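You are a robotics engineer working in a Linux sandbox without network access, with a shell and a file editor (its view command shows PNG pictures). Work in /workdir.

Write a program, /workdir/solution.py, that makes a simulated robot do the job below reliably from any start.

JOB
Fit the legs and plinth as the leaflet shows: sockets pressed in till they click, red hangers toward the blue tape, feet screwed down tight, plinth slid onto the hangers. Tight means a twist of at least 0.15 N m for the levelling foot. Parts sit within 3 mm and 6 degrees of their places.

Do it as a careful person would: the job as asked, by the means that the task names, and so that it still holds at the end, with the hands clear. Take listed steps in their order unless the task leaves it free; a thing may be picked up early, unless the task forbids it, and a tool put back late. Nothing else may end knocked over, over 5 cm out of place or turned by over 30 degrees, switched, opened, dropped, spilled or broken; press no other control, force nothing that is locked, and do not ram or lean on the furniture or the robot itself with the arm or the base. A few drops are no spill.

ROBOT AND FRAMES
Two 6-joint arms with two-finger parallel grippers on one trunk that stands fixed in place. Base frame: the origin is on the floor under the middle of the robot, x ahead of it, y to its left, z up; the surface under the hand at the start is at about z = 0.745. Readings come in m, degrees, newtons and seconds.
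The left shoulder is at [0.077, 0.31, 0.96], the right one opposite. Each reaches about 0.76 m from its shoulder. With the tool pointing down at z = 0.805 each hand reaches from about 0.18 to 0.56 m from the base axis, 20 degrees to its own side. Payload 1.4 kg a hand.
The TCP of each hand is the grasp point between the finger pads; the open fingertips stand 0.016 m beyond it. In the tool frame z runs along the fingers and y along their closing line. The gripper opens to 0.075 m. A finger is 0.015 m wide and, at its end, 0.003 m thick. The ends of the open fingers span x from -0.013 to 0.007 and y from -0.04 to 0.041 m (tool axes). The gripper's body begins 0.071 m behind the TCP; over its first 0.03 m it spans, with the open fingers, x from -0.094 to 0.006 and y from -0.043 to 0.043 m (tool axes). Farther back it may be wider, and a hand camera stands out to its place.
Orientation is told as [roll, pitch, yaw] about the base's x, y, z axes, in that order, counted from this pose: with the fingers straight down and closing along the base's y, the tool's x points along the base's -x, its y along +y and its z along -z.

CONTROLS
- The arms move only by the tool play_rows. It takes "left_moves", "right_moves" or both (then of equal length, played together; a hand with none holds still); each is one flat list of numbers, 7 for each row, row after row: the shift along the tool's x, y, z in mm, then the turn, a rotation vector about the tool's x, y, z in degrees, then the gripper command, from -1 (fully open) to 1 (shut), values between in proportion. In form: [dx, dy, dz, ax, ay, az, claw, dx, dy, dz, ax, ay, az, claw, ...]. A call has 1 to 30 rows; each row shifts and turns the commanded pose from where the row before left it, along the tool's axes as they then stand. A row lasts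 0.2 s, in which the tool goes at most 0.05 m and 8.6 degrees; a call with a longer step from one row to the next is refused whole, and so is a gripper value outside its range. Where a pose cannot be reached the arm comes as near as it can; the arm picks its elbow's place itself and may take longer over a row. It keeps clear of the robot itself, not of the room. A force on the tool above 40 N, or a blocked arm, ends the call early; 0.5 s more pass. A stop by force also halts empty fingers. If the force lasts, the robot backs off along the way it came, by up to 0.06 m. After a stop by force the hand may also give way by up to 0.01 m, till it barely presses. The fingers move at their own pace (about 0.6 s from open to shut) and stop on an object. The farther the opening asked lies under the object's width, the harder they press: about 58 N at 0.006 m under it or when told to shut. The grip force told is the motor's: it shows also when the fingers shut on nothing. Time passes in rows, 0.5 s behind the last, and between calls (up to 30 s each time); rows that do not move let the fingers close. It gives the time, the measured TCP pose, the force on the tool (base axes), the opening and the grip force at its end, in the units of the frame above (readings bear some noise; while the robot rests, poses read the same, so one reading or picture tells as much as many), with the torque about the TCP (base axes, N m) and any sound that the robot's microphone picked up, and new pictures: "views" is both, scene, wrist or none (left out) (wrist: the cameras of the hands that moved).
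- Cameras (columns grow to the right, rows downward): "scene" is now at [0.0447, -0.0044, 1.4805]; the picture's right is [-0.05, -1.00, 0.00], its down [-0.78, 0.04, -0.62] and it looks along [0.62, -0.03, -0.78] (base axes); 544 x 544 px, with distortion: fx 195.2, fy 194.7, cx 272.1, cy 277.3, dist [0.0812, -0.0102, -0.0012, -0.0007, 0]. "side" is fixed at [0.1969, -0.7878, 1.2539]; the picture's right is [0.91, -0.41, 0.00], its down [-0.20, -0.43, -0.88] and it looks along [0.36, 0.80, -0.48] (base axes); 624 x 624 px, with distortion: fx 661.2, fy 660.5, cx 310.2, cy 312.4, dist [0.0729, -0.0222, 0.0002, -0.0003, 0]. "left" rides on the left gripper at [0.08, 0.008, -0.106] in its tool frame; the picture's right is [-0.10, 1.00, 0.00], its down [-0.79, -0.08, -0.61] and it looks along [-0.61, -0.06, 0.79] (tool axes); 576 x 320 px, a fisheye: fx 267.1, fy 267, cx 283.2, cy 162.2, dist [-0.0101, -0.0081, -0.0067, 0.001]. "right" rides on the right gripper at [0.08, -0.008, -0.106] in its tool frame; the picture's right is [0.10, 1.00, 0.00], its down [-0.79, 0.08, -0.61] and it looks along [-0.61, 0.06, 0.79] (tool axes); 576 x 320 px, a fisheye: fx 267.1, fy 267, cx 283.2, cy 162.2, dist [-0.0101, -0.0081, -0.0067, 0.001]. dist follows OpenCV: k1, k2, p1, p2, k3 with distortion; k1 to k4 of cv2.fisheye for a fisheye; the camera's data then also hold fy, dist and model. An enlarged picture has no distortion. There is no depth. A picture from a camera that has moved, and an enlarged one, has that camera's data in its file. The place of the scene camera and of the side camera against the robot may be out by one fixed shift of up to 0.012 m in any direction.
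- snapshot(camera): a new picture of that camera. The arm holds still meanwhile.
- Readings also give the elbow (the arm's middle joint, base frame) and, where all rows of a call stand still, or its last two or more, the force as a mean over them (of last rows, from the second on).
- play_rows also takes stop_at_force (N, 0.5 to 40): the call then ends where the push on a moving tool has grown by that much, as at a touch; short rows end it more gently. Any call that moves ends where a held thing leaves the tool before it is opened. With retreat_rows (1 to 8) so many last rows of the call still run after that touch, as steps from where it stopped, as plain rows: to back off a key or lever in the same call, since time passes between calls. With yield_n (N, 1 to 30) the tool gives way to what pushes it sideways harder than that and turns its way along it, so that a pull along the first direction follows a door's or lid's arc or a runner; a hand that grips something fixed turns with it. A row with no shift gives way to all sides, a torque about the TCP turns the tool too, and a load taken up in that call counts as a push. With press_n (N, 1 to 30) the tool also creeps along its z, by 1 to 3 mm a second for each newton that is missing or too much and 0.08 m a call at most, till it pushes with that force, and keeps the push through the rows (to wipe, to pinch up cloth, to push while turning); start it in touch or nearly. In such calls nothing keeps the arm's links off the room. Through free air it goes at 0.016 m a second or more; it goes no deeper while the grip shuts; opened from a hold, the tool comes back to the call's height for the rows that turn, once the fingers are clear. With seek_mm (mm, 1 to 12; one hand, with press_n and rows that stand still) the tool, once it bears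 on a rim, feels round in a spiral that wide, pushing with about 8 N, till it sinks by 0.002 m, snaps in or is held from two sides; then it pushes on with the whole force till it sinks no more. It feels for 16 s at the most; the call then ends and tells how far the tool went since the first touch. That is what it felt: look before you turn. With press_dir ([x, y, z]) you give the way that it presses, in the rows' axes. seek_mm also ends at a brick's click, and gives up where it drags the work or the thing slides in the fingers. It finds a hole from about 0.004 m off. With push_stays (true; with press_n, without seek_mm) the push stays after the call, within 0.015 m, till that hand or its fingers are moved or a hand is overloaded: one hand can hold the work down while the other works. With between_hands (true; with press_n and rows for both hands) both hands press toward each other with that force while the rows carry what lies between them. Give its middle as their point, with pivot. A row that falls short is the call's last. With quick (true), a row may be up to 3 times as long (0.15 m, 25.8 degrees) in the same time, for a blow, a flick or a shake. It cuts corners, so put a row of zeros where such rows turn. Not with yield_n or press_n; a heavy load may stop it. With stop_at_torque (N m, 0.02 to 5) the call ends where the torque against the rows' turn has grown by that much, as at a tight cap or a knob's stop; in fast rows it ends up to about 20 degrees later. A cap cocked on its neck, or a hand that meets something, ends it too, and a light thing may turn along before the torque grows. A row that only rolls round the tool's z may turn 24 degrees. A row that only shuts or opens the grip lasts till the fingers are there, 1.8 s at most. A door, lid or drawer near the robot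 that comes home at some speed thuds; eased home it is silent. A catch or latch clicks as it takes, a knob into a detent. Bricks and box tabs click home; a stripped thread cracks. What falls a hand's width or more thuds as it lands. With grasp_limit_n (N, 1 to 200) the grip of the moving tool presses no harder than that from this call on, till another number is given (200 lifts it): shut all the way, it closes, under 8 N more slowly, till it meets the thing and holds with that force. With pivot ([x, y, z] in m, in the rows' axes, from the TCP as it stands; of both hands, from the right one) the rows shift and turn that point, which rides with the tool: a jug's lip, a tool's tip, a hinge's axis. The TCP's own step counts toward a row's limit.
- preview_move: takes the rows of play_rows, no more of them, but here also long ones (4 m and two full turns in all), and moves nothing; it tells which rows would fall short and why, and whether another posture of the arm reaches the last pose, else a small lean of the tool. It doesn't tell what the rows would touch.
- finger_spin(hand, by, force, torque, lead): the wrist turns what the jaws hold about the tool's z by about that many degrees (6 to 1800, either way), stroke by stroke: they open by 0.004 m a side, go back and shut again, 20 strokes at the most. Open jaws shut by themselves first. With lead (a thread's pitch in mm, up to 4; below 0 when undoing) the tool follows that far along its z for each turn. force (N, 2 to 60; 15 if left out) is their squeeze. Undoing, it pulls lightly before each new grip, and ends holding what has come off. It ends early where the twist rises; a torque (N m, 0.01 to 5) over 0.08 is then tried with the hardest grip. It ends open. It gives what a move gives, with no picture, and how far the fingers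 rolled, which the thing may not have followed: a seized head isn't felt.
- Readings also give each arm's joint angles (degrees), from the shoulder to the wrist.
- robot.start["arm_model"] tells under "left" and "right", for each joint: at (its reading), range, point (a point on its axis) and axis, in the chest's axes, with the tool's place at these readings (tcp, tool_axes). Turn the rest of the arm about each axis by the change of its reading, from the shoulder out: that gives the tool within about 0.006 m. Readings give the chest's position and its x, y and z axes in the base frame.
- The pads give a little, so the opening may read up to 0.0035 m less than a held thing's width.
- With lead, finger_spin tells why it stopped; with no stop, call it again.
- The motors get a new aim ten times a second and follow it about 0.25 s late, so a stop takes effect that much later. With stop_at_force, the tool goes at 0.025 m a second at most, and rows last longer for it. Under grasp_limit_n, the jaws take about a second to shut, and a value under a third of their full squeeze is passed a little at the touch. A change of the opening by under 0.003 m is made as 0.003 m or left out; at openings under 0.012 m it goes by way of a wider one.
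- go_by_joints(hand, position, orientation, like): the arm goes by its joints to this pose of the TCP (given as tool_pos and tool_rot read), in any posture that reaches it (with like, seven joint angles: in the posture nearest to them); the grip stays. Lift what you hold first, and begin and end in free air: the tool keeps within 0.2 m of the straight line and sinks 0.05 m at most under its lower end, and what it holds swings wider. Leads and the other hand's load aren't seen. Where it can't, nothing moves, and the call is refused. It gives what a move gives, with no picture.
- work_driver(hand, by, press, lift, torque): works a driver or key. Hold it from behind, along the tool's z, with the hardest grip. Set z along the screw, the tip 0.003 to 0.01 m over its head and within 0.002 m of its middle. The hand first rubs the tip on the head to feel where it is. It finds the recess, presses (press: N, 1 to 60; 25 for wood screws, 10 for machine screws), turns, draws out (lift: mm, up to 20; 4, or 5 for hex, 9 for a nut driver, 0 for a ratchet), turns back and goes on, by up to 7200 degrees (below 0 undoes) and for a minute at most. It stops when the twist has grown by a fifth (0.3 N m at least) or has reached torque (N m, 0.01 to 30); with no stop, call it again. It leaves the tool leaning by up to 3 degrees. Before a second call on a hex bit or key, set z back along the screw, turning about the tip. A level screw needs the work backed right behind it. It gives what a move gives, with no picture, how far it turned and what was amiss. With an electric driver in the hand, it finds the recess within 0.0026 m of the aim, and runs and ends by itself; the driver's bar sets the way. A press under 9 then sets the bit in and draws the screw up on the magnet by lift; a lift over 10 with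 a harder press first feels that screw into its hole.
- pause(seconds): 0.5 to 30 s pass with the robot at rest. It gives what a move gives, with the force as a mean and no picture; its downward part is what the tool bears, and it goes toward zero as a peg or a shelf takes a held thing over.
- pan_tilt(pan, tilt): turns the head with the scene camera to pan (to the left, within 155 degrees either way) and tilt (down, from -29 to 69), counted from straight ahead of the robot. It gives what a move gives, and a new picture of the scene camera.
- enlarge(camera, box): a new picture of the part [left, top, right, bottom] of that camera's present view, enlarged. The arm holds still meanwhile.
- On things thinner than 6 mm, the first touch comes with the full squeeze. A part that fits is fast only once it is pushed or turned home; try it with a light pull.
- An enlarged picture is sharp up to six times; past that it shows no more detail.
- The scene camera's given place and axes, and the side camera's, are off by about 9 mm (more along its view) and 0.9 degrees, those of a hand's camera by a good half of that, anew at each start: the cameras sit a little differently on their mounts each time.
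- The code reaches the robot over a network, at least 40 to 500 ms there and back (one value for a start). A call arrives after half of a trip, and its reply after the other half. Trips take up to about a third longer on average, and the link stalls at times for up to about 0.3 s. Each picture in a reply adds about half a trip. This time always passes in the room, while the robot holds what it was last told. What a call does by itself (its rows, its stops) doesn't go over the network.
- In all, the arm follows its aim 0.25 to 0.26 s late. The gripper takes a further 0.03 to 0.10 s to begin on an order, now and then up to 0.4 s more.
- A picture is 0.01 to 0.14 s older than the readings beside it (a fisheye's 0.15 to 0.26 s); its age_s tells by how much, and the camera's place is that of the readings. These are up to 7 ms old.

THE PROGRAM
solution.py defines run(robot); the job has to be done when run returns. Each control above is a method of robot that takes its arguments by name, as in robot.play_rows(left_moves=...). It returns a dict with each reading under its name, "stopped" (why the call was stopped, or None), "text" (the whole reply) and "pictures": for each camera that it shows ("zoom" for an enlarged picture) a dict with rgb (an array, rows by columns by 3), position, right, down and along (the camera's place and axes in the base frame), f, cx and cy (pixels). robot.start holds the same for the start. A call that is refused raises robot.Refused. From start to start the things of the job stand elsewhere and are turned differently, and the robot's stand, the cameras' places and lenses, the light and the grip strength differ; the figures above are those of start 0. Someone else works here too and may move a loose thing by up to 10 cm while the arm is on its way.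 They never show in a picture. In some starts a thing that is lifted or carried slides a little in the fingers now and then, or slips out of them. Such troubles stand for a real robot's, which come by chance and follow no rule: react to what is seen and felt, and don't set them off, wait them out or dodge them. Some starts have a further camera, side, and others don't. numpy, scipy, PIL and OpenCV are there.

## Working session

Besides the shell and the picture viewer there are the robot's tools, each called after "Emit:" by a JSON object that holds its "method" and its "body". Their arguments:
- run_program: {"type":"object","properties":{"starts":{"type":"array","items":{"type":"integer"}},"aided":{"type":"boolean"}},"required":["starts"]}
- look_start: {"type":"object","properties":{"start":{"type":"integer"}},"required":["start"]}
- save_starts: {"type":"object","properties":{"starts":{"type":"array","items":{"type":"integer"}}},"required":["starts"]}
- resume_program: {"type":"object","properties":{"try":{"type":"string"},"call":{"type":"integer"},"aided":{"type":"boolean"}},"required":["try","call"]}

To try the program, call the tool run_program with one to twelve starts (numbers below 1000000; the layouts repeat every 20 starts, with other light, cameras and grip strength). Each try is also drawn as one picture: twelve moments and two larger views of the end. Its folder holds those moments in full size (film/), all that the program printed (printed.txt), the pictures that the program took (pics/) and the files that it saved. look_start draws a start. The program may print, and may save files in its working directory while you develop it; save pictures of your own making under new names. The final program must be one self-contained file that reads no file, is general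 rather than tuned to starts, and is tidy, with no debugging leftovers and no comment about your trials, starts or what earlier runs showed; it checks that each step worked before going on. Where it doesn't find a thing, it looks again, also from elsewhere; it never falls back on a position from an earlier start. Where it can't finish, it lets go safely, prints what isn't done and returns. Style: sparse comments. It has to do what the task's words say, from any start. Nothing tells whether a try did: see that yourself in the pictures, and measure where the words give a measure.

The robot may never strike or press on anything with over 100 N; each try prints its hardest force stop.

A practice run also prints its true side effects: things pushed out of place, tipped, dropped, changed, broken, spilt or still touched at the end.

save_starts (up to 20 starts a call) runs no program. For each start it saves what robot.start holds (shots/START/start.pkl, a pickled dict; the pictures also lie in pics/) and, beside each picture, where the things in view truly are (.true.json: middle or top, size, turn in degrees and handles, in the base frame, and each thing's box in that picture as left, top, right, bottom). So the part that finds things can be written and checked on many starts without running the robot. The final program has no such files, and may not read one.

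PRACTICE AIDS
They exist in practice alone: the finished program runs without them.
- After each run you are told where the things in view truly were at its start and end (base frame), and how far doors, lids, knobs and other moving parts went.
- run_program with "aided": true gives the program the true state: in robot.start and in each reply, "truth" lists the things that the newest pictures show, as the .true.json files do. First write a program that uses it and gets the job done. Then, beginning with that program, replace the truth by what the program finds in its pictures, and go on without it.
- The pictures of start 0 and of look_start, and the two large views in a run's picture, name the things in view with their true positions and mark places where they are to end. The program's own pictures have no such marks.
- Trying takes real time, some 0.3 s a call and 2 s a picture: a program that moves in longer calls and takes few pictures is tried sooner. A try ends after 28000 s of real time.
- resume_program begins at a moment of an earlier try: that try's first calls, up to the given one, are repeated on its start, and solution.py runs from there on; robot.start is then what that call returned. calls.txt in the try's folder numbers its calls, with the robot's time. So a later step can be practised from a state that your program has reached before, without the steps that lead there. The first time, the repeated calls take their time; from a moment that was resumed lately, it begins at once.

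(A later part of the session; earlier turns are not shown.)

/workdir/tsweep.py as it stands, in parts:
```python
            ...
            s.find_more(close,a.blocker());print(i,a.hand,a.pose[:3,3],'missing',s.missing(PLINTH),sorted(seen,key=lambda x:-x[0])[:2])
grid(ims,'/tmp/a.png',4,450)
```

Emit:
{"method": "run_program", "body": {"starts": [730,751,772,793,814,835,856,877,898,919]}}

```text
start 730: the program ran to its end; ended at 1979 s after 1162 calls; force stops 0; side effects: none; picture: runs/044_start730/film.png
truly, at the start (base frame, m): upturned unit floor middle [0.458, -0.012, 0.765], turned -89.0 degrees; square leg post middle [0.484, 0.444, 0.784], turned 122.0 degrees; square leg post middle [0.327, 0.44, 0.784], turned -74.0 degrees; square leg post middle [0.308, 0.3, 0.793], turned -4.0 degrees; square leg post middle [0.338, 0.259, 0.793], turned -78.0 degrees; plinth hanger middle [0.378, -0.195, 0.762], turned -142.0 degrees; plinth hanger middle [0.371, -0.267, 0.762], turned 111.0 degrees; short plinth middle [0.45, -0.393, 0.798], turned -179.0 degrees; knock in leg socket middle [0.573, 0.355, 0.772], turned -105.0 degrees; knock in leg socket middle [0.565, 0.246, 0.772], turned -13.0 degrees; knock in leg socket middle [0.458, 0.333, 0.772], turned 68.0 degrees; knock in leg socket middle [0.419, 0.178, 0.773], turned 57.0 degrees; levelling foot middle [0.562, -0.182, 0.769], turned -172.0 degrees; levelling foot middle [0.55, -0.253, 0.768], turned 45.0 degrees; levelling foot middle [0.467, -0.212, 0.769], turned -89.0 degrees; levelling foot middle [0.444, -0.313, 0.769], turned -86.0 degrees
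truly, at the end (base frame, m): upturned unit floor middle [0.381, -0.057, 0.765], turned -92.0 degrees; square leg post middle [0.435, 0.026, 0.817], turned 178.0 degrees; square leg post middle [0.303, -0.139, 0.817], turned 177.0 degrees; square leg post middle [0.429, -0.143, 0.817], turned 88.0 degrees; square leg post middle [0.309, 0.031, 0.817], turned 176.0 degrees; plinth hanger middle [0.437, -0.144, 0.808], turned -92.0 degrees; plinth hanger middle [0.442, 0.026, 0.808], turned -92.0 degrees; short plinth middle [0.469, -0.061, 0.818], turned -92.0 degrees; knock in leg socket middle [0.43, -0.143, 0.782], turned 88.0 degrees; knock in leg socket middle [0.436, 0.027, 0.782], turned -92.0 degrees; knock in leg socket middle [0.309, 0.031, 0.782], turned -92.0 degrees; knock in leg socket middle [0.303, -0.139, 0.782], turned -92.0 degrees; levelling foot middle [0.435, 0.026, 0.855], turned -88.0 degrees; levelling foot middle [0.309, 0.031, 0.855], turned -63.0 degrees; levelling foot middle [0.303, -0.139, 0.855], turned -77.0 degrees; levelling foot middle [0.429, -0.143, 0.855], turned -15.0 degrees

start 751: the program ran to its end; ended at 1951 s after 1113 calls; force stops 0; side effects: none; picture: runs/044_start751/film.png
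truly, at the start (base frame, m): upturned unit floor middle [0.465, 0.01, 0.765], turned -90.0 degrees; square leg post middle [0.312, 0.278, 0.793], turned -5.0 degrees; square leg post middle [0.673, 0.239, 0.76], turned -112.0 degrees; square leg post middle [0.637, 0.189, 0.783], turned 91.0 degrees; square leg post middle [0.349, 0.34, 0.793], turned 103.0 degrees; plinth hanger middle [0.3, -0.233, 0.762], turned 129.0 degrees; plinth hanger middle [0.402, -0.308, 0.762], turned -153.0 degrees; short plinth middle [0.45, -0.371, 0.798], turned -180.0 degrees; knock in leg socket middle [0.573, 0.394, 0.772], turned 37.0 degrees; knock in leg socket middle [0.427, 0.297, 0.773], turned -112.0 degrees; knock in leg socket middle [0.358, 0.197, 0.772], turned -47.0 degrees; knock in leg socket middle [0.472, 0.396, 0.772], turned -109.0 degrees; levelling foot middle [0.283, -0.054, 0.759], turned 10.0 degrees; levelling foot middle [0.584, -0.288, 0.769], turned 111.0 degrees; levelling foot middle [0.432, -0.207, 0.768], turned 82.0 degrees; levelling foot middle [0.47, -0.27, 0.769], turned -90.0 degrees
truly, at the end (base frame, m): upturned unit floor middle [0.383, -0.035, 0.765], turned -93.0 degrees; square leg post middle [0.439, 0.048, 0.817], turned -2.0 degrees; square leg post middle [0.304, -0.116, 0.817], turned -5.0 degrees; square leg post middle [0.312, 0.054, 0.817], turned 86.0 degrees; square leg post middle [0.43, -0.122, 0.817], turned -93.0 degrees; plinth hanger middle [0.438, -0.122, 0.808], turned -92.0 degrees; plinth hanger middle [0.446, 0.048, 0.808], turned -92.0 degrees; short plinth middle [0.471, -0.037, 0.818], turned -93.0 degrees; knock in leg socket middle [0.439, 0.048, 0.782], turned -93.0 degrees; knock in leg socket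 middle [0.431, -0.122, 0.782], turned -93.0 degrees; knock in leg socket middle [0.304, -0.116, 0.782], turned -93.0 degrees; knock in leg socket middle [0.312, 0.054, 0.782], turned 177.0 degrees; levelling foot middle [0.439, 0.048, 0.855], turned -34.0 degrees; levelling foot middle [0.304, -0.116, 0.855], turned -14.0 degrees; levelling foot middle [0.312, 0.054, 0.855], turned -116.0 degrees; levelling foot middle [0.43, -0.121, 0.855], turned -5.0 degrees

start 772: the program ran to its end; ended at 2076 s after 1224 calls; force stops 0; side effects: none; picture: runs/044_start772/film.png
truly, at the start (base frame, m): upturned unit floor middle [0.475, 0.011, 0.765], turned -91.0 degrees; square leg post middle [0.286, 0.25, 0.784], turned -92.0 degrees; square leg post middle [0.339, 0.321, 0.793], turned -165.0 degrees; square leg post middle [0.306, -0.033, 0.793], turned -43.0 degrees; square leg post middle [0.333, 0.207, 0.793], turned 89.0 degrees; plinth hanger middle [0.297, -0.25, 0.761], turned 65.0 degrees; plinth hanger middle [0.34, -0.354, 0.762], turned -152.0 degrees; short plinth middle [0.58, -0.412, 0.798], turned 19.0 degrees; knock in leg socket middle [0.322, 0.435, 0.768], turned -145.0 degrees; knock in leg socket middle [0.558, 0.225, 0.773], turned -91.0 degrees; knock in leg socket middle [0.436, 0.342, 0.773], turned -154.0 degrees; knock in leg socket middle [0.468, 0.226, 0.773], turned -91.0 degrees; levelling foot middle [0.558, -0.19, 0.769], turned -91.0 degrees; levelling foot middle [0.599, -0.281, 0.768], turned -136.0 degrees; levelling foot middle [0.478, -0.189, 0.769], turned -91.0 degrees; levelling foot middle [0.44, -0.269, 0.769], turned 81.0 degrees
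truly, at the end (base frame, m): upturned unit floor middle [0.394, 0.046, 0.765], turned -93.0 degrees; square leg post middle [0.45, 0.128, 0.817], turned 177.0 degrees; square leg post middle [0.324, 0.134, 0.817], turned 85.0 degrees; square leg post middle [0.441, -0.042, 0.817], turned -93.0 degrees; square leg post middle [0.315, -0.036, 0.817], turned 85.0 degrees; plinth hanger middle [0.457, 0.128, 0.808], turned -93.0 degrees; plinth hanger middle [0.448, -0.041, 0.808], turned -93.0 degrees; short plinth middle [0.482, 0.043, 0.818], turned -93.0 degrees; knock in leg socket middle [0.315, -0.036, 0.782], turned -3.0 degrees; knock in leg socket middle [0.442, -0.042, 0.782], turned -93.0 degrees; knock in leg socket middle [0.45, 0.128, 0.782], turned -93.0 degrees; knock in leg socket middle [0.324, 0.134, 0.782], turned 177.0 degrees; levelling foot middle [0.324, 0.135, 0.855], turned -8.0 degrees; levelling foot middle [0.315, -0.036, 0.855], turned -141.0 degrees; levelling foot middle [0.441, -0.042, 0.855], turned -95.0 degrees; levelling foot middle [0.45, 0.128, 0.855], turned -58.0 degrees

start 793: the program ran to its end; ended at 2023 s after 1161 calls; force stops 0; side effects: none; picture: runs/044_start793/film.png
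truly, at the start (base frame, m): upturned unit floor middle [0.506, 0.079, 0.765], turned -89.0 degrees; square leg post middle [0.397, 0.377, 0.793], turned -35.0 degrees; square leg post middle [0.504, 0.427, 0.793], turned -77.0 degrees; square leg post middle [0.35, 0.186, 0.793], turned 178.0 degrees; square leg post middle [0.426, 0.254, 0.793], turned -86.0 degrees; plinth hanger middle [0.456, -0.167, 0.762], turned 140.0 degrees; plinth hanger middle [0.362, -0.234, 0.762], turned 103.0 degrees; short plinth middle [0.509, -0.334, 0.798], turned -178.0 degrees; knock in leg socket middle [0.637, 0.374, 0.768], turned -153.0 degrees; knock in leg socket middle [0.588, 0.461, 0.772], turned 113.0 degrees; knock in leg socket middle [0.506, 0.306, 0.772], turned -52.0 degrees; knock in leg socket middle [0.437, 0.471, 0.768], turned 132.0 degrees; levelling foot middle [0.606, -0.174, 0.769], turned -25.0 degrees; levelling foot middle [0.622, -0.253, 0.769], turned -132.0 degrees; levelling foot middle [0.357, -0.16, 0.768], turned -70.0 degrees; levelling foot middle [0.494, -0.253, 0.769], turned -138.0 degrees
truly, at the end (base frame, m): upturned unit floor middle [0.421, 0.054, 0.765], turned -108.0 degrees; square leg post middle [0.496, 0.118, 0.817], turned -18.0 degrees; square leg post middle [0.443, -0.043, 0.817], turned -108.0 degrees; square leg post middle [0.323, -0.003, 0.817], turned 71.0 degrees; square leg post middle [0.376, 0.158, 0.817], turned 160.0 degrees; plinth hanger middle [0.449, -0.046, 0.808], turned -109.0 degrees; plinth hanger middle [0.503, 0.116, 0.808], turned -108.0 degrees; short plinth middle [0.504, 0.025, 0.818], turned -108.0 degrees; knock in leg socket middle [0.497, 0.118, 0.782], turned -18.0 degrees; knock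 in leg socket middle [0.443, -0.043, 0.782], turned 72.0 degrees; knock in leg socket middle [0.376, 0.158, 0.782], turned -108.0 degrees; knock in leg socket middle [0.323, -0.003, 0.782], turned -108.0 degrees; levelling foot middle [0.323, -0.003, 0.855], turned -49.0 degrees; levelling foot middle [0.376, 0.158, 0.855], turned -50.0 degrees; levelling foot middle [0.496, 0.118, 0.855], turned -41.0 degrees; levelling foot middle [0.442, -0.043, 0.855], turned -66.0 degrees

start 814: the program ran to its end; ended at 2078 s after 1174 calls; force stops 0; side effects: none; picture: runs/044_start814/film.png
truly, at the start (base frame, m): upturned unit floor middle [0.515, -0.095, 0.765], turned -89.0 degrees; square leg post middle [0.493, 0.176, 0.793], turned 114.0 degrees; square leg post middle [0.415, 0.157, 0.793], turned 6.0 degrees; square leg post middle [0.401, 0.381, 0.758], turned -179.0 degrees; square leg post middle [0.621, 0.078, 0.793], turned -122.0 degrees; plinth hanger middle [0.348, -0.108, 0.762], turned 166.0 degrees; plinth hanger middle [0.43, -0.392, 0.762], turned -52.0 degrees; short plinth middle [0.584, -0.507, 0.798], turned 19.0 degrees; knock in leg socket middle [0.557, 0.31, 0.772], turned 110.0 degrees; knock in leg socket middle [0.346, 0.102, 0.768], turned -179.0 degrees; knock in leg socket middle [0.599, 0.18, 0.772], turned -114.0 degrees; knock in leg socket middle [0.361, 0.339, 0.768], turned -84.0 degrees; levelling foot middle [0.329, -0.301, 0.759], turned -89.0 degrees; levelling foot middle [0.634, -0.405, 0.769], turned 179.0 degrees; levelling foot middle [0.522, -0.295, 0.769], turned -89.0 degrees; levelling foot middle [0.499, -0.356, 0.769], turned 5.0 degrees
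truly, at the end (base frame, m): upturned unit floor middle [0.43, -0.136, 0.765], turned -94.0 degrees; square leg post middle [0.488, -0.056, 0.817], turned 176.0 degrees; square leg post middle [0.475, -0.225, 0.817], turned 176.0 degrees; square leg post middle [0.349, -0.216, 0.817], turned -6.0 degrees; square leg post middle [0.361, -0.046, 0.817], turned 174.0 degrees; plinth hanger middle [0.495, -0.057, 0.808], turned -96.0 degrees; plinth hanger middle [0.483, -0.226, 0.808], turned -96.0 degrees; short plinth middle [0.518, -0.145, 0.818], turned -94.0 degrees; knock in leg socket middle [0.361, -0.046, 0.782], turned 86.0 degrees; knock in leg socket middle [0.349, -0.216, 0.782], turned 176.0 degrees; knock in leg socket middle [0.488, -0.055, 0.782], turned -94.0 degrees; knock in leg socket middle [0.476, -0.225, 0.782], turned -94.0 degrees; levelling foot middle [0.361, -0.046, 0.855], turned -8.0 degrees; levelling foot middle [0.349, -0.216, 0.855], turned 178.0 degrees; levelling foot middle [0.488, -0.056, 0.855], turned -180.0 degrees; levelling foot middle [0.475, -0.225, 0.855], turned -41.0 degrees

start 835: the program ran to its end; ended at 1825 s after 1079 calls; force stops 0; side effects: none; picture: runs/044_start835/film.png
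truly, at the start (base frame, m): upturned unit floor middle [0.348, 0.074, 0.765], turned 180.0 degrees; square leg post middle [0.546, 0.268, 0.793], turned -172.0 degrees; square leg post middle [0.37, 0.291, 0.793], turned -106.0 degrees; square leg post middle [0.26, 0.425, 0.793], turned -20.0 degrees; square leg post middle [0.492, 0.224, 0.795], turned -59.0 degrees; plinth hanger middle [0.324, -0.079, 0.762], turned 92.0 degrees; plinth hanger middle [0.254, -0.181, 0.762], turned -24.0 degrees; short plinth middle [0.401, -0.278, 0.798], turned 180.0 degrees; knock in leg socket middle [0.568, 0.458, 0.768], turned 25.0 degrees; knock in leg socket middle [0.372, 0.371, 0.772], turned 89.0 degrees; knock in leg socket middle [0.382, 0.468, 0.772], turned -64.0 degrees; knock in leg socket middle [0.247, 0.24, 0.768], turned -152.0 degrees; levelling foot middle [0.535, -0.102, 0.769], turned 25.0 degrees; levelling foot middle [0.553, -0.216, 0.768], turned -94.0 degrees; levelling foot middle [0.422, -0.097, 0.769], turned -90.0 degrees; levelling foot middle [0.39, -0.191, 0.769], turned -79.0 degrees
truly, at the end (base frame, m): upturned unit floor middle [0.347, 0.071, 0.765], turned -179.0 degrees; square leg post middle [0.262, 0.145, 0.817], turned -1.0 degrees; square leg post middle [0.432, 0.147, 0.817], turned 89.0 degrees; square leg post middle [0.433, 0.02, 0.817], turned -88.0 degrees; square leg post middle [0.263, 0.018, 0.817], turned -89.0 degrees; plinth hanger middle [0.433, 0.012, 0.808], turned -176.0 degrees; plinth hanger middle [0.264, 0.01, 0.808], turned -179.0 degrees; short plinth middle [0.351, -0.02, 0.818], turned -179.0 degrees; knock in leg socket middle [0.431, 0.147, 0.782], turned -179.0 degrees; knock in leg socket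 middle [0.262, 0.145, 0.782], turned 91.0 degrees; knock in leg socket middle [0.263, 0.018, 0.782], turned -89.0 degrees; knock in leg socket middle [0.433, 0.02, 0.782], turned -179.0 degrees; levelling foot middle [0.433, 0.02, 0.855], turned 18.0 degrees; levelling foot middle [0.262, 0.145, 0.855], turned 14.0 degrees; levelling foot middle [0.432, 0.147, 0.855], turned -136.0 degrees; levelling foot middle [0.263, 0.018, 0.855], turned 166.0 degrees

start 856: the program ran to its end; ended at 1918 s after 1192 calls; force stops 0; side effects: none; picture: runs/044_start856/film.png
truly, at the start (base frame, m): upturned unit floor middle [0.414, 0.035, 0.765], turned -90.0 degrees; square leg post middle [0.248, 0.296, 0.793], turned 121.0 degrees; square leg post middle [0.289, 0.522, 0.758], turned -5.0 degrees; square leg post middle [0.614, 0.361, 0.758], turned -93.0 degrees; square leg post middle [0.252, 0.421, 0.793], turned 141.0 degrees; plinth hanger middle [0.253, -0.178, 0.762], turned 106.0 degrees; plinth hanger middle [0.298, -0.278, 0.762], turned 19.0 degrees; short plinth middle [0.398, -0.346, 0.798], turned 180.0 degrees; knock in leg socket middle [0.418, 0.349, 0.773], turned -66.0 degrees; knock in leg socket middle [0.314, 0.304, 0.772], turned 157.0 degrees; knock in leg socket middle [0.395, 0.451, 0.772], turned 149.0 degrees; knock in leg socket middle [0.297, 0.231, 0.772], turned 172.0 degrees; levelling foot middle [0.247, -0.112, 0.768], turned -83.0 degrees; levelling foot middle [0.565, -0.216, 0.764], turned -29.0 degrees; levelling foot middle [0.254, 0.111, 0.768], turned -103.0 degrees; levelling foot middle [0.382, -0.251, 0.769], turned -131.0 degrees
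truly, at the end (base frame, m): upturned unit floor middle [0.33, 0.002, 0.765], turned -93.0 degrees; square leg post middle [0.386, 0.085, 0.817], turned -3.0 degrees; square leg post middle [0.259, 0.091, 0.817], turned -94.0 degrees; square leg post middle [0.251, -0.079, 0.817], turned -94.0 degrees; square leg post middle [0.377, -0.085, 0.817], turned 87.0 degrees; plinth hanger middle [0.393, 0.084, 0.808], turned -93.0 degrees; plinth hanger middle [0.385, -0.086, 0.808], turned -93.0 degrees; short plinth middle [0.42, -0.002, 0.818], turned -92.0 degrees; knock in leg socket middle [0.378, -0.085, 0.782], turned 177.0 degrees; knock in leg socket middle [0.386, 0.085, 0.782], turned 87.0 degrees; knock in leg socket middle [0.259, 0.091, 0.782], turned 87.0 degrees; knock in leg socket middle [0.251, -0.079, 0.782], turned 177.0 degrees; levelling foot middle [0.386, 0.085, 0.855], turned -83.0 degrees; levelling foot middle [0.251, -0.079, 0.855], turned -93.0 degrees; levelling foot middle [0.259, 0.091, 0.855], turned 161.0 degrees; levelling foot middle [0.377, -0.085, 0.855], turned -117.0 degrees

start 877: the program ran to its end; ended at 1950 s after 1118 calls; force stops 0; side effects: none; picture: runs/044_start877/film.png
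truly, at the start (base frame, m): upturned unit floor middle [0.465, 0.06, 0.765], turned -90.0 degrees; square leg post middle [0.458, 0.411, 0.793], turned -104.0 degrees; square leg post middle [0.367, 0.523, 0.758], turned 100.0 degrees; square leg post middle [0.536, 0.394, 0.793], turned -9.0 degrees; square leg post middle [0.532, 0.443, 0.793], turned -79.0 degrees; plinth hanger middle [0.295, -0.102, 0.762], turned 165.0 degrees; plinth hanger middle [0.332, -0.246, 0.762], turned 167.0 degrees; short plinth middle [0.45, -0.321, 0.798], turned -180.0 degrees; knock in leg socket middle [0.605, 0.37, 0.768], turned -12.0 degrees; knock in leg socket middle [0.514, 0.292, 0.773], turned 128.0 degrees; knock in leg socket middle [0.425, 0.332, 0.772], turned -141.0 degrees; knock in leg socket middle [0.383, 0.248, 0.772], turned -36.0 degrees; levelling foot middle [0.584, -0.127, 0.769], turned 106.0 degrees; levelling foot middle [0.6, -0.234, 0.768], turned 43.0 degrees; levelling foot middle [0.47, -0.14, 0.769], turned -90.0 degrees; levelling foot middle [0.456, -0.256, 0.769], turned 122.0 degrees
truly, at the end (base frame, m): upturned unit floor middle [0.387, 0.055, 0.765], turned -111.0 degrees; square leg post middle [0.466, 0.115, 0.817], turned -111.0 degrees; square leg post middle [0.348, 0.161, 0.817], turned -23.0 degrees; square leg post middle [0.287, 0.002, 0.817], turned -23.0 degrees; square leg post middle [0.405, -0.044, 0.817], turned 159.0 degrees; plinth hanger middle [0.473, 0.112, 0.808], turned -111.0 degrees; plinth hanger middle [0.411, -0.047, 0.808], turned -111.0 degrees; short plinth middle [0.47, 0.022, 0.818], turned -111.0 degrees; knock in leg socket middle [0.467, 0.115, 0.782], turned -21.0 degrees; knock in leg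 socket middle [0.405, -0.043, 0.782], turned 159.0 degrees; knock in leg socket middle [0.287, 0.002, 0.782], turned -111.0 degrees; knock in leg socket middle [0.348, 0.161, 0.782], turned -111.0 degrees; levelling foot middle [0.348, 0.161, 0.855], turned 159.0 degrees; levelling foot middle [0.287, 0.002, 0.855], turned 12.0 degrees; levelling foot middle [0.405, -0.044, 0.855], turned -22.0 degrees; levelling foot middle [0.466, 0.115, 0.855], turned -19.0 degrees

start 898: the program ran to its end; ended at 2322 s after 1162 calls; force stops 0; side effects: none; picture: runs/044_start898/film.png
truly, at the start (base frame, m): upturned unit floor middle [0.473, -0.005, 0.765], turned -91.0 degrees; square leg post middle [0.339, 0.39, 0.793], turned 134.0 degrees; square leg post middle [0.39, 0.442, 0.784], turned 133.0 degrees; square leg post middle [0.586, 0.393, 0.793], turned 164.0 degrees; square leg post middle [0.304, -0.033, 0.793], turned 73.0 degrees; plinth hanger middle [0.295, 0.027, 0.76], turned -155.0 degrees; plinth hanger middle [0.342, -0.32, 0.762], turned -159.0 degrees; short plinth middle [0.45, -0.386, 0.798], turned 179.0 degrees; knock in leg socket middle [0.56, 0.303, 0.773], turned -91.0 degrees; knock in leg socket middle [0.373, 0.207, 0.772], turned -159.0 degrees; knock in leg socket middle [0.379, 0.291, 0.772], turned 0.0 degrees; knock in leg socket middle [0.501, 0.392, 0.772], turned -25.0 degrees; levelling foot middle [0.554, -0.207, 0.769], turned -91.0 degrees; levelling foot middle [0.599, -0.319, 0.768], turned 149.0 degrees; levelling foot middle [0.474, -0.205, 0.769], turned -91.0 degrees; levelling foot middle [0.511, -0.33, 0.768], turned 158.0 degrees
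truly, at the end (base frame, m): upturned unit floor middle [0.388, -0.023, 0.765], turned -103.0 degrees; square leg post middle [0.334, 0.077, 0.817], turned -14.0 degrees; square leg post middle [0.457, 0.049, 0.817], turned 77.0 degrees; square leg post middle [0.296, -0.089, 0.817], turned 77.0 degrees; square leg post middle [0.42, -0.117, 0.817], turned 77.0 degrees; plinth hanger middle [0.465, 0.046, 0.808], turned -104.0 degrees; plinth hanger middle [0.427, -0.119, 0.808], turned -104.0 degrees; short plinth middle [0.476, -0.044, 0.818], turned -103.0 degrees; knock in leg socket middle [0.42, -0.117, 0.782], turned -103.0 degrees; knock in leg socket middle [0.334, 0.077, 0.782], turned 167.0 degrees; knock in leg socket middle [0.458, 0.049, 0.782], turned -103.0 degrees; knock in leg socket middle [0.296, -0.089, 0.782], turned 167.0 degrees; levelling foot middle [0.296, -0.089, 0.855], turned -4.0 degrees; levelling foot middle [0.457, 0.049, 0.855], turned -137.0 degrees; levelling foot middle [0.42, -0.117, 0.855], turned -89.0 degrees; levelling foot middle [0.334, 0.077, 0.855], turned 145.0 degrees

start 919: the program ran to its end; ended at 1908 s after 1144 calls; force stops 0; side effects: none; picture: runs/044_start919/film.png
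truly, at the start (base frame, m): upturned unit floor middle [0.407, 0.015, 0.765], turned -90.0 degrees; square leg post middle [0.464, 0.425, 0.793], turned 164.0 degrees; square leg post middle [0.525, 0.413, 0.793], turned 169.0 degrees; square leg post middle [0.379, 0.402, 0.793], turned -96.0 degrees; square leg post middle [0.437, 0.382, 0.793], turned -171.0 degrees; plinth hanger middle [0.318, -0.164, 0.762], turned -131.0 degrees; plinth hanger middle [0.327, -0.251, 0.762], turned 94.0 degrees; short plinth middle [0.395, -0.366, 0.798], turned -180.0 degrees; knock in leg socket middle [0.547, 0.278, 0.768], turned 119.0 degrees; knock in leg socket middle [0.47, 0.196, 0.772], turned -19.0 degrees; knock in leg socket middle [0.253, 0.383, 0.772], turned -51.0 degrees; knock in leg socket middle [0.365, 0.195, 0.772], turned 112.0 degrees; levelling foot middle [0.479, -0.144, 0.768], turned 156.0 degrees; levelling foot middle [0.533, -0.264, 0.768], turned -99.0 degrees; levelling foot middle [0.414, -0.185, 0.769], turned -90.0 degrees; levelling foot middle [0.42, -0.296, 0.769], turned 36.0 degrees
truly, at the end (base frame, m): upturned unit floor middle [0.33, -0.029, 0.765], turned -93.0 degrees; square leg post middle [0.26, 0.06, 0.817], turned -5.0 degrees; square leg post middle [0.251, -0.11, 0.817], turned 85.0 degrees; square leg post middle [0.377, -0.117, 0.817], turned 177.0 degrees; square leg post middle [0.386, 0.053, 0.817], turned 177.0 degrees; plinth hanger middle [0.394, 0.052, 0.808], turned -93.0 degrees; plinth hanger middle [0.384, -0.117, 0.808], turned -93.0 degrees; short plinth middle [0.419, -0.033, 0.818], turned -93.0 degrees; knock in leg socket middle [0.377, -0.117, 0.782], turned -3.0 degrees; knock in leg socket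 middle [0.26, 0.06, 0.782], turned -3.0 degrees; knock in leg socket middle [0.251, -0.11, 0.782], turned -93.0 degrees; knock in leg socket middle [0.387, 0.053, 0.782], turned 87.0 degrees; levelling foot middle [0.386, 0.053, 0.855], turned 120.0 degrees; levelling foot middle [0.251, -0.11, 0.855], turned -121.0 degrees; levelling foot middle [0.26, 0.06, 0.855], turned 70.0 degrees; levelling foot middle [0.377, -0.117, 0.855], turned 47.0 degrees
```

```bash
cd /workdir; md5sum solution.py /tmp/final_044.py runs/044_start730/solution.py; for d in runs/044_*; do echo "$d printed: [$(cat $d/printed.txt | head -3)] go_by_joints $(grep -c go_by_joints $d/calls.txt)"; done; ls runs/044_start730 runs/044_start730/film; grep -n "def places" -A22 src/e_kinds.py
```

```text
190ae0e7e0d55804a8740f62a410baac  solution.py
190ae0e7e0d55804a8740f62a410baac  /tmp/final_044.py
190ae0e7e0d55804a8740f62a410baac  runs/044_start730/solution.py
runs/044_start730 printed: [] go_by_joints 7
runs/044_start751 printed: [] go_by_joints 6
runs/044_start772 printed: [] go_by_joints 8
runs/044_start793 printed: [] go_by_joints 10
runs/044_start814 printed: [] go_by_joints 7
runs/044_start835 printed: [] go_by_joints 7
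runs/044_start856 printed: [] go_by_joints 8
runs/044_start877 printed: [] go_by_joints 7
runs/044_start898 printed: [] go_by_joints 7
runs/044_start919 printed: [] go_by_joints 6
runs/044_start730:
calls.txt
film
film.png
pics
printed.txt
solution.py

runs/044_start730/film:
00_0s.png
01_63s.png
02_113s.png
03_186s.png
04_302s.png
05_450s.png
06_725s.png
07_900s.png
08_1116s.png
09_1376s.png
10_1694s.png
11_1979s.png
99:def places():
100-    sockets = [Place(SOCKET, seat, 0) for seat in SEATS]
101-    posts = [Place(POST, seat, 3.9, socket) for seat, socket in zip(SEATS, sockets)]
102-    hangers = [Place(HANGER, seat, 25.8, post) for seat, post in zip(SEATS[:2], posts)]
103-    feet = [Place(FOOT, seat, 67.1, post) for seat, post in zip(SEATS, posts)]
104-    return sockets + posts + hangers + feet + [Place(PLINTH, (0, 85.35), 0)]
```

View /workdir/runs/044_start835/film.png

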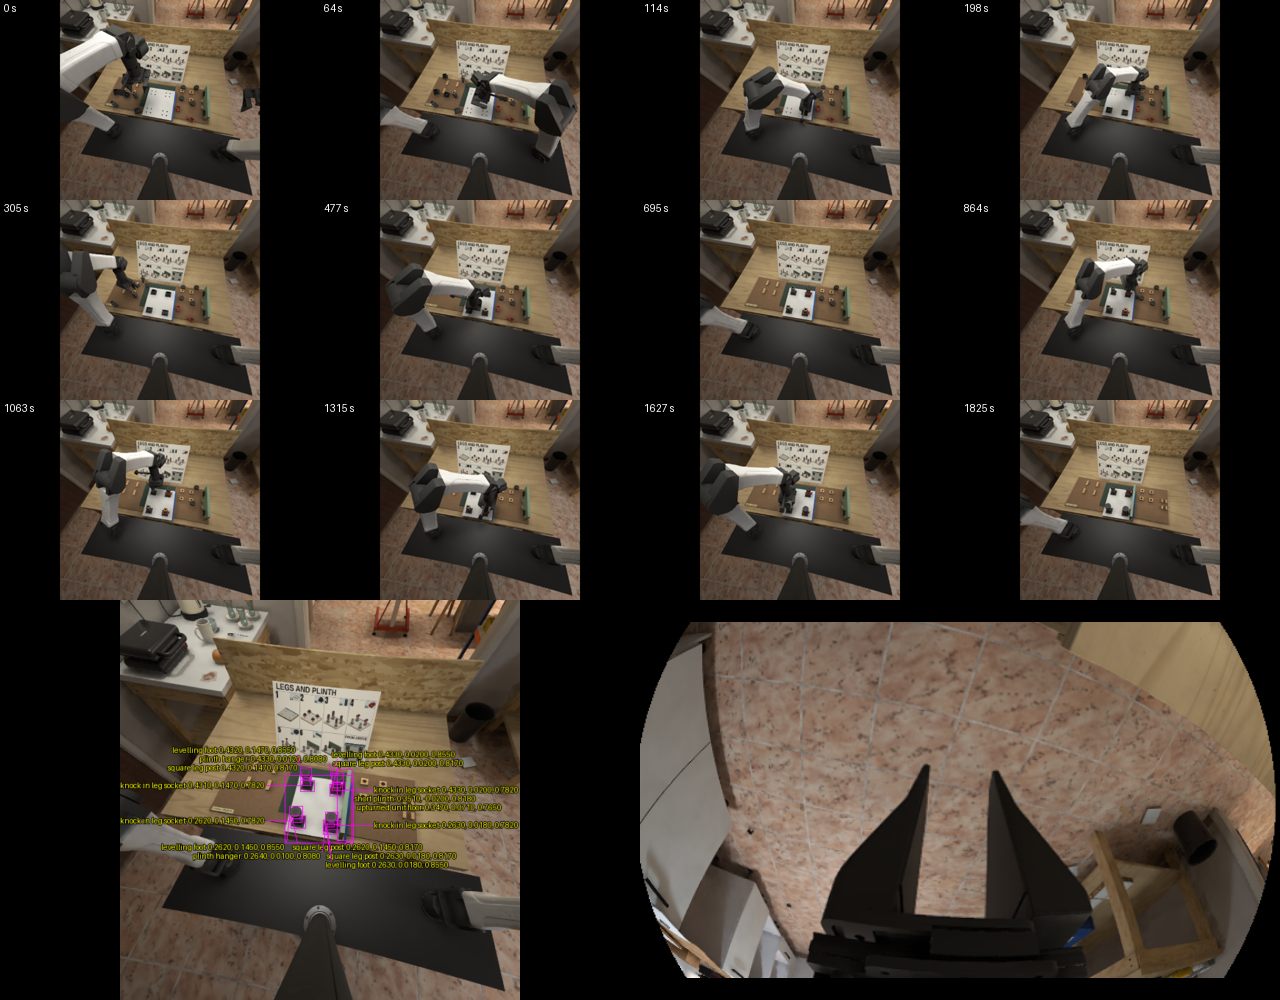

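```bash
cd /workdir && grep -n "^SEATS" src/*.py && cat > /tmp/chk44.py <<'EOF'
import numpy as np
# floor(x,y,yaw); posts; hangers; plinth; sockets (x,y,yaw); feet (x,y)
D={
730:((381,-57,-92),[(435,26,178),(303,-139,177),(429,-143,88),(309,31,176)],[(437,-144,-92),(442,26,-92)],(469,-61,-92),[(430,-143,88),(436,27,-92),(309,31,-92),(303,-139,-92)],[(435,26),(309,31),(303,-139),(429,-143)]),
751:((383,-35,-93),[(439,48,-2),(304,-116,-5),(312,54,86),(430,-122,-93)],[(438,-122,-92),(446,48,-92)],(471,-37,-93),[(439,48,-93),(431,-122,-93),(304,-116,-93),(312,54,177)],[(439,48),(304,-116),(312,54),(430,-121)]),
772:((394,46,-93),[(450,128,177),(324,134,85),(441,-42,-93),(315,-36,85)],[(457,128,-93),(448,-41,-93)],(482,43,-93),[(315,-36,-3),(442,-42,-93),(450,128,-93),(324,134,177)],[(324,135),(315,-36),(441,-42),(450,128)]),
793:((421,54,-108),[(496,118,-18),(443,-43,-108),(323,-3,71),(376,158,160)],[(449,-46,-109),(503,116,-108)],(504,25,-108),[(497,118,-18),(443,-43,72),(376,158,-108),(323,-3,-108)],[(323,-3),(376,158),(496,118),(442,-43)]),
814:((430,-136,-94),[(488,-56,176),(475,-225,176),(349,-216,-6),(361,-46,174)],[(495,-57,-96),(483,-226,-96)],(518,-145,-94),[(361,-46,86),(349,-216,176),(488,-55,-94),(476,-225,-94)],[(361,-46),(349,-216),(488,-56),(475,-225)]),
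835:((347,71,-179),[(262,145,-1),(432,147,89),(433,20,-88),(263,18,-89)],[(433,12,-176),(264,10,-179)],(351,-20,-179),[(431,147,-179),(262,145,91),(263,18,-89),(433,20,-179)],[(433,20),(262,145),(432,147),(263,18)]),
856:((330,2,-93),[(386,85,-3),(259,91,-94),(251,-79,-94),(377,-85,87)],[(393,84,-93),(385,-86,-93)],(420,-2,-92),[(378,-85,177),(386,85,87),(259,91,87),(251,-79,177)],[(386,85),(251,-79),(259,91),(377,-85)]),
877:((387,55,-111),[(466,115,-111),(348,161,-23),(287,2,-23),(405,-44,159)],[(473,112,-111),(411,-47,-111)],(470,22,-111),[(467,115,-21),(405,-43,159),(287,2,-111),(348,161,-111)],[(348,161),(287,2),(405,-44),(466,115)]),
898:((388,-23,-103),[(334,77,-14),(457,49,77),(296,-89,77),(420,-117,77)],[(465,46,-104),(427,-119,-104)],(476,-44,-103),[(420,-117,-103),(334,77,167),(458,49,-103),(296,-89,167)],[(296,-89),(457,49),(420,-117),(334,77)]),
919:((330,-29,-93),[(260,60,-5),(251,-110,85),(377,-117,177),(386,53,177)],[(394,52,-93),(384,-117,-93)],(419,-33,-93),[(377,-117,-3),(260,60,-3),(251,-110,-93),(387,53,87)],[(386,53),(251,-110),(260,60),(377,-117)])}
S=np.array([(85,51.3),(-85,51.3),(85,-75.2),(-85,-75.2)]);Hn=S[:2]+[0,7.7]
def near(P,Q): return np.linalg.norm(P[:,None]-Q,axis=2).min(1)
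for n,(B,po,ha,pl,so,fo) in D.items():
    def loc(P,y):
        c,s=np.cos(np.radians(y)),np.sin(np.radians(y));return (np.array(P,float).reshape(-1,len(P[0]))[:,:2]-B[:2])@np.array([[c,-s],[s,c]])
    y=min(np.arange(B[2]-.6,B[2]+.6,.02),key=lambda y:(near(loc(so,y),S)**2).sum())
    w=lambda P,per:max(abs((p[2]-y+per/2)%per-per/2) for p in P)
    print(n,'mm: socket %.1f post %.1f hanger %.1f foot %.1f'%tuple(near(loc(P,y),Q).max() for P,Q in((so,S),(po,S),(ha,Hn),(fo,S))),'plinth xy',loc([pl],y).round(1),'deg: %.1f %.1f %.1f %.1f'%(w(so,90),w(po,90),w(ha,360),w([pl],360)))
EOF
python3 /tmp/chk44.py; grep -n "PLINTH\b" src/b_shapes.py src/e_kinds.py | head; grep -n "def plinth" -A26 src/b_shapes.py; grep -n "def hanger" -A18 src/b_shapes.py
```

```text
src/b_shapes.py:179:SEATS = np.array([[85, 51.3], [-85, 51.3], [85, -75.2], [-85, -75.2]])
730 mm: socket 1.1 post 0.8 hanger 0.9 foot 0.8 plinth xy [[ 1.  88.1]] deg: 0.0 2.0 0.0 0.0
751 mm: socket 0.9 post 0.9 hanger 0.9 foot 1.4 plinth xy [[-2.2 88. ]] deg: 0.3 2.3 0.7 0.3
772 mm: socket 1.1 post 1.1 hanger 1.1 foot 1.1 plinth xy [[-1.3 88. ]] deg: 0.2 2.2 0.2 0.2
793 mm: socket 0.7 post 0.7 hanger 1.4 foot 0.9 plinth xy [[ 1.4 87.9]] deg: 0.4 1.6 0.6 0.4
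814 mm: socket 1.0 post 1.5 hanger 1.7 foot 1.5 plinth xy [[ 2.8 88.4]] deg: 0.0 2.0 2.0 0.0
835 mm: socket 0.9 post 0.9 hanger 1.7 foot 0.9 plinth xy [[-3. 91.]] deg: 0.3 1.7 3.3 0.3
856 mm: socket 0.9 post 0.9 hanger 0.3 foot 0.9 plinth xy [[-0.3 90.1]] deg: 0.3 1.3 0.3 0.7
877 mm: socket 1.7 post 1.4 hanger 1.5 foot 1.4 plinth xy [[ 0.9 89.3]] deg: 0.1 1.9 0.1 0.1
898 mm: socket 1.2 post 0.9 hanger 0.9 foot 0.9 plinth xy [[ 0.9 90.5]] deg: 0.1 1.1 1.1 0.1
919 mm: socket 1.1 post 0.9 hanger 0.7 foot 0.9 plinth xy [[-0.9 89.1]] deg: 0.2 1.8 0.2 0.2
src/e_kinds.py:46:PLINTH = Kind("plinth", plinth_shape(),
src/e_kinds.py:49:PARTS = (SOCKET, POST, HANGER, FOOT, PLINTH)
src/e_kinds.py:56:TOUCH = {SOCKET: 10 * MM, POST: 21.9 * MM, HANGER: 56.1 * MM, FOOT: 14.8 * MM, PLINTH: 19.5 * MM}
src/e_kinds.py:57:WAITING = {kind: shift(0, 14 * MM, z + 12 * MM) if kind is PLINTH else shift(z=z + 25 * MM) for kind, z in TOUCH.items()}
src/e_kinds.py:104:    return sockets + posts + hangers + feet + [Place(PLINTH, (0, 85.35), 0)]
120:def plinth_shape(length=268.0, thick=16.0, high=88.0, apart=85.0, half=17.75, inner=15.25, gap=6.1, deep=8.3, slot=5.8,
121-                 low=22.3, top=50.0):
122-    s = Shape(4)
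123-    s.block(rect(-length / 2, length / 2, 0, thick), 0, high)
124-    s.step = 2
125-    for x, side in itertools.product((apart, -apart), (1, -1)):
126-        hook = np.array([(half, 0), (inner, 0), (inner, -slot), (gap, -slot), (gap, -deep), (half, -deep)])
127-        s.prism((hook * [side, 1] + [x, 0])[::side], low, top)
128-        s.solid(rect(*sorted((x + side * gap, x + side * half)), -deep, -slot), low, top)
129-        s.solid(rect(*sorted((x + side * inner, x + side * half)), -deep, 2), low, top)
130-    return s.done()
131-
132-
133-def finger_shape(width):
134-    """The outline of both fingers as the hand's own camera sees it, in the tool's axes."""
135-    s, ahead = Shape(1.5), np.array([1.0, 0, 0])
136-    back = [(7, 3.05, 14.5), (7.1, 7.55, -11.1), (7.3, 23.65, -50)]
137-    pad = [(7, 0, 16), (-3.85, 0, 16), (-17.6, 0, 0), (-29.7, 0, -19.8)]
138-    for side, outline in itertools.product((1, -1), (back, pad)):
139-        corners = [(x, side * (width / MM / 2 + y), z) for x, y, z in outline]
140-        for a, b in zip(corners, corners[1:]):
141-            s.edge(a, b, ahead, ahead)
142-    return s.done()
143-
144-
145-def hull(points):
146-    planes = np.unique(ConvexHull(np.array(points) * MM).equations.round(6), axis=0)
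100:def hanger_shape(outer=34.9, inner=26.6, neck=4.2, back=29.5, front=32.8, wing=13.8, high=16.0, bevel=1.1):
101-    s, o = Shape(2.5), outer / 2
102-    half = [(o, -o), (o, o), (neck, o), (neck, back), (wing, back), (wing, front)]
103-    s.prism(np.array(half + [(-x, y) for x, y in half[::-1]]), 0, high, bevel)
104-    s.prism(square(inner)[::-1], 0, high, bevel)
105-    s.walls(outer, inner, 0, high)
106-    s.solid(rect(-neck, neck, o - 2, back + 2), 0, high)
107-    s.solid(rect(-wing, wing, back, front), 0, high)
108-    return s.done()
109-
110-
111-def foot_shape(radius=21.2, under=14.0, top=28.8, ring=17.0, pad=12.0, stem=7.5, bevel=2.2):
112-    s = Shape(2.5)
113-    s.block(circle(radius, n=48), under, top, bevel)
114-    s.outline(circle(ring), top)
115-    s.outline(circle(pad, n=24), top)
116-    s.block(circle(stem, n=16), 0, under, 0, (True, False))
117-    return s.done()
118-
```

```bash
cd /workdir && python3 - <<'EOF'
import cv2,glob,numpy as np,os
T=[]
for d in sorted(glob.glob('runs/044_*')):
    fs=sorted(glob.glob(d+'/pics/*_zoom.png'),key=lambda f:int(os.path.basename(f).split('_')[0]))
    im=cv2.imread(d+'/film.png');h,w=im.shape[:2]
    f=sorted(glob.glob(d+'/film/*.png'))[-1];im=cv2.imread(f);H,W=im.shape[:2]
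    print(d,im.shape,len(fs),os.path.basename(fs[-1]))
    s=min(H,W)/544;c=im[int(130*s):int(400*s),int(W/2-190*s):int(W/2+190*s)]
    c=cv2.resize(c,(608,432),interpolation=cv2.INTER_CUBIC);cv2.putText(c,d[-3:],(5,28),0,1,(0,255,255),2);T.append(c)
T+=[np.zeros_like(T[0])]*2
cv2.imwrite('/tmp/a.png',np.vstack([np.hstack(T[i:i+3]) for i in range(0,12,3)]))
EOF
```

```text
runs/044_start730 (400, 640, 3) 269 1226_zoom.png
runs/044_start751 (400, 640, 3) 263 1174_zoom.png
runs/044_start772 (400, 640, 3) 298 1287_zoom.png
runs/044_start793 (400, 640, 3) 284 1221_zoom.png
runs/044_start814 (400, 640, 3) 282 1236_zoom.png
runs/044_start835 (400, 640, 3) 264 1142_zoom.png
runs/044_start856 (400, 640, 3) 300 1253_zoom.png
runs/044_start877 (400, 640, 3) 274 1176_zoom.png
runs/044_start898 (400, 640, 3) 294 1228_zoom.png
runs/044_start919 (400, 640, 3) 299 1204_zoom.png
```

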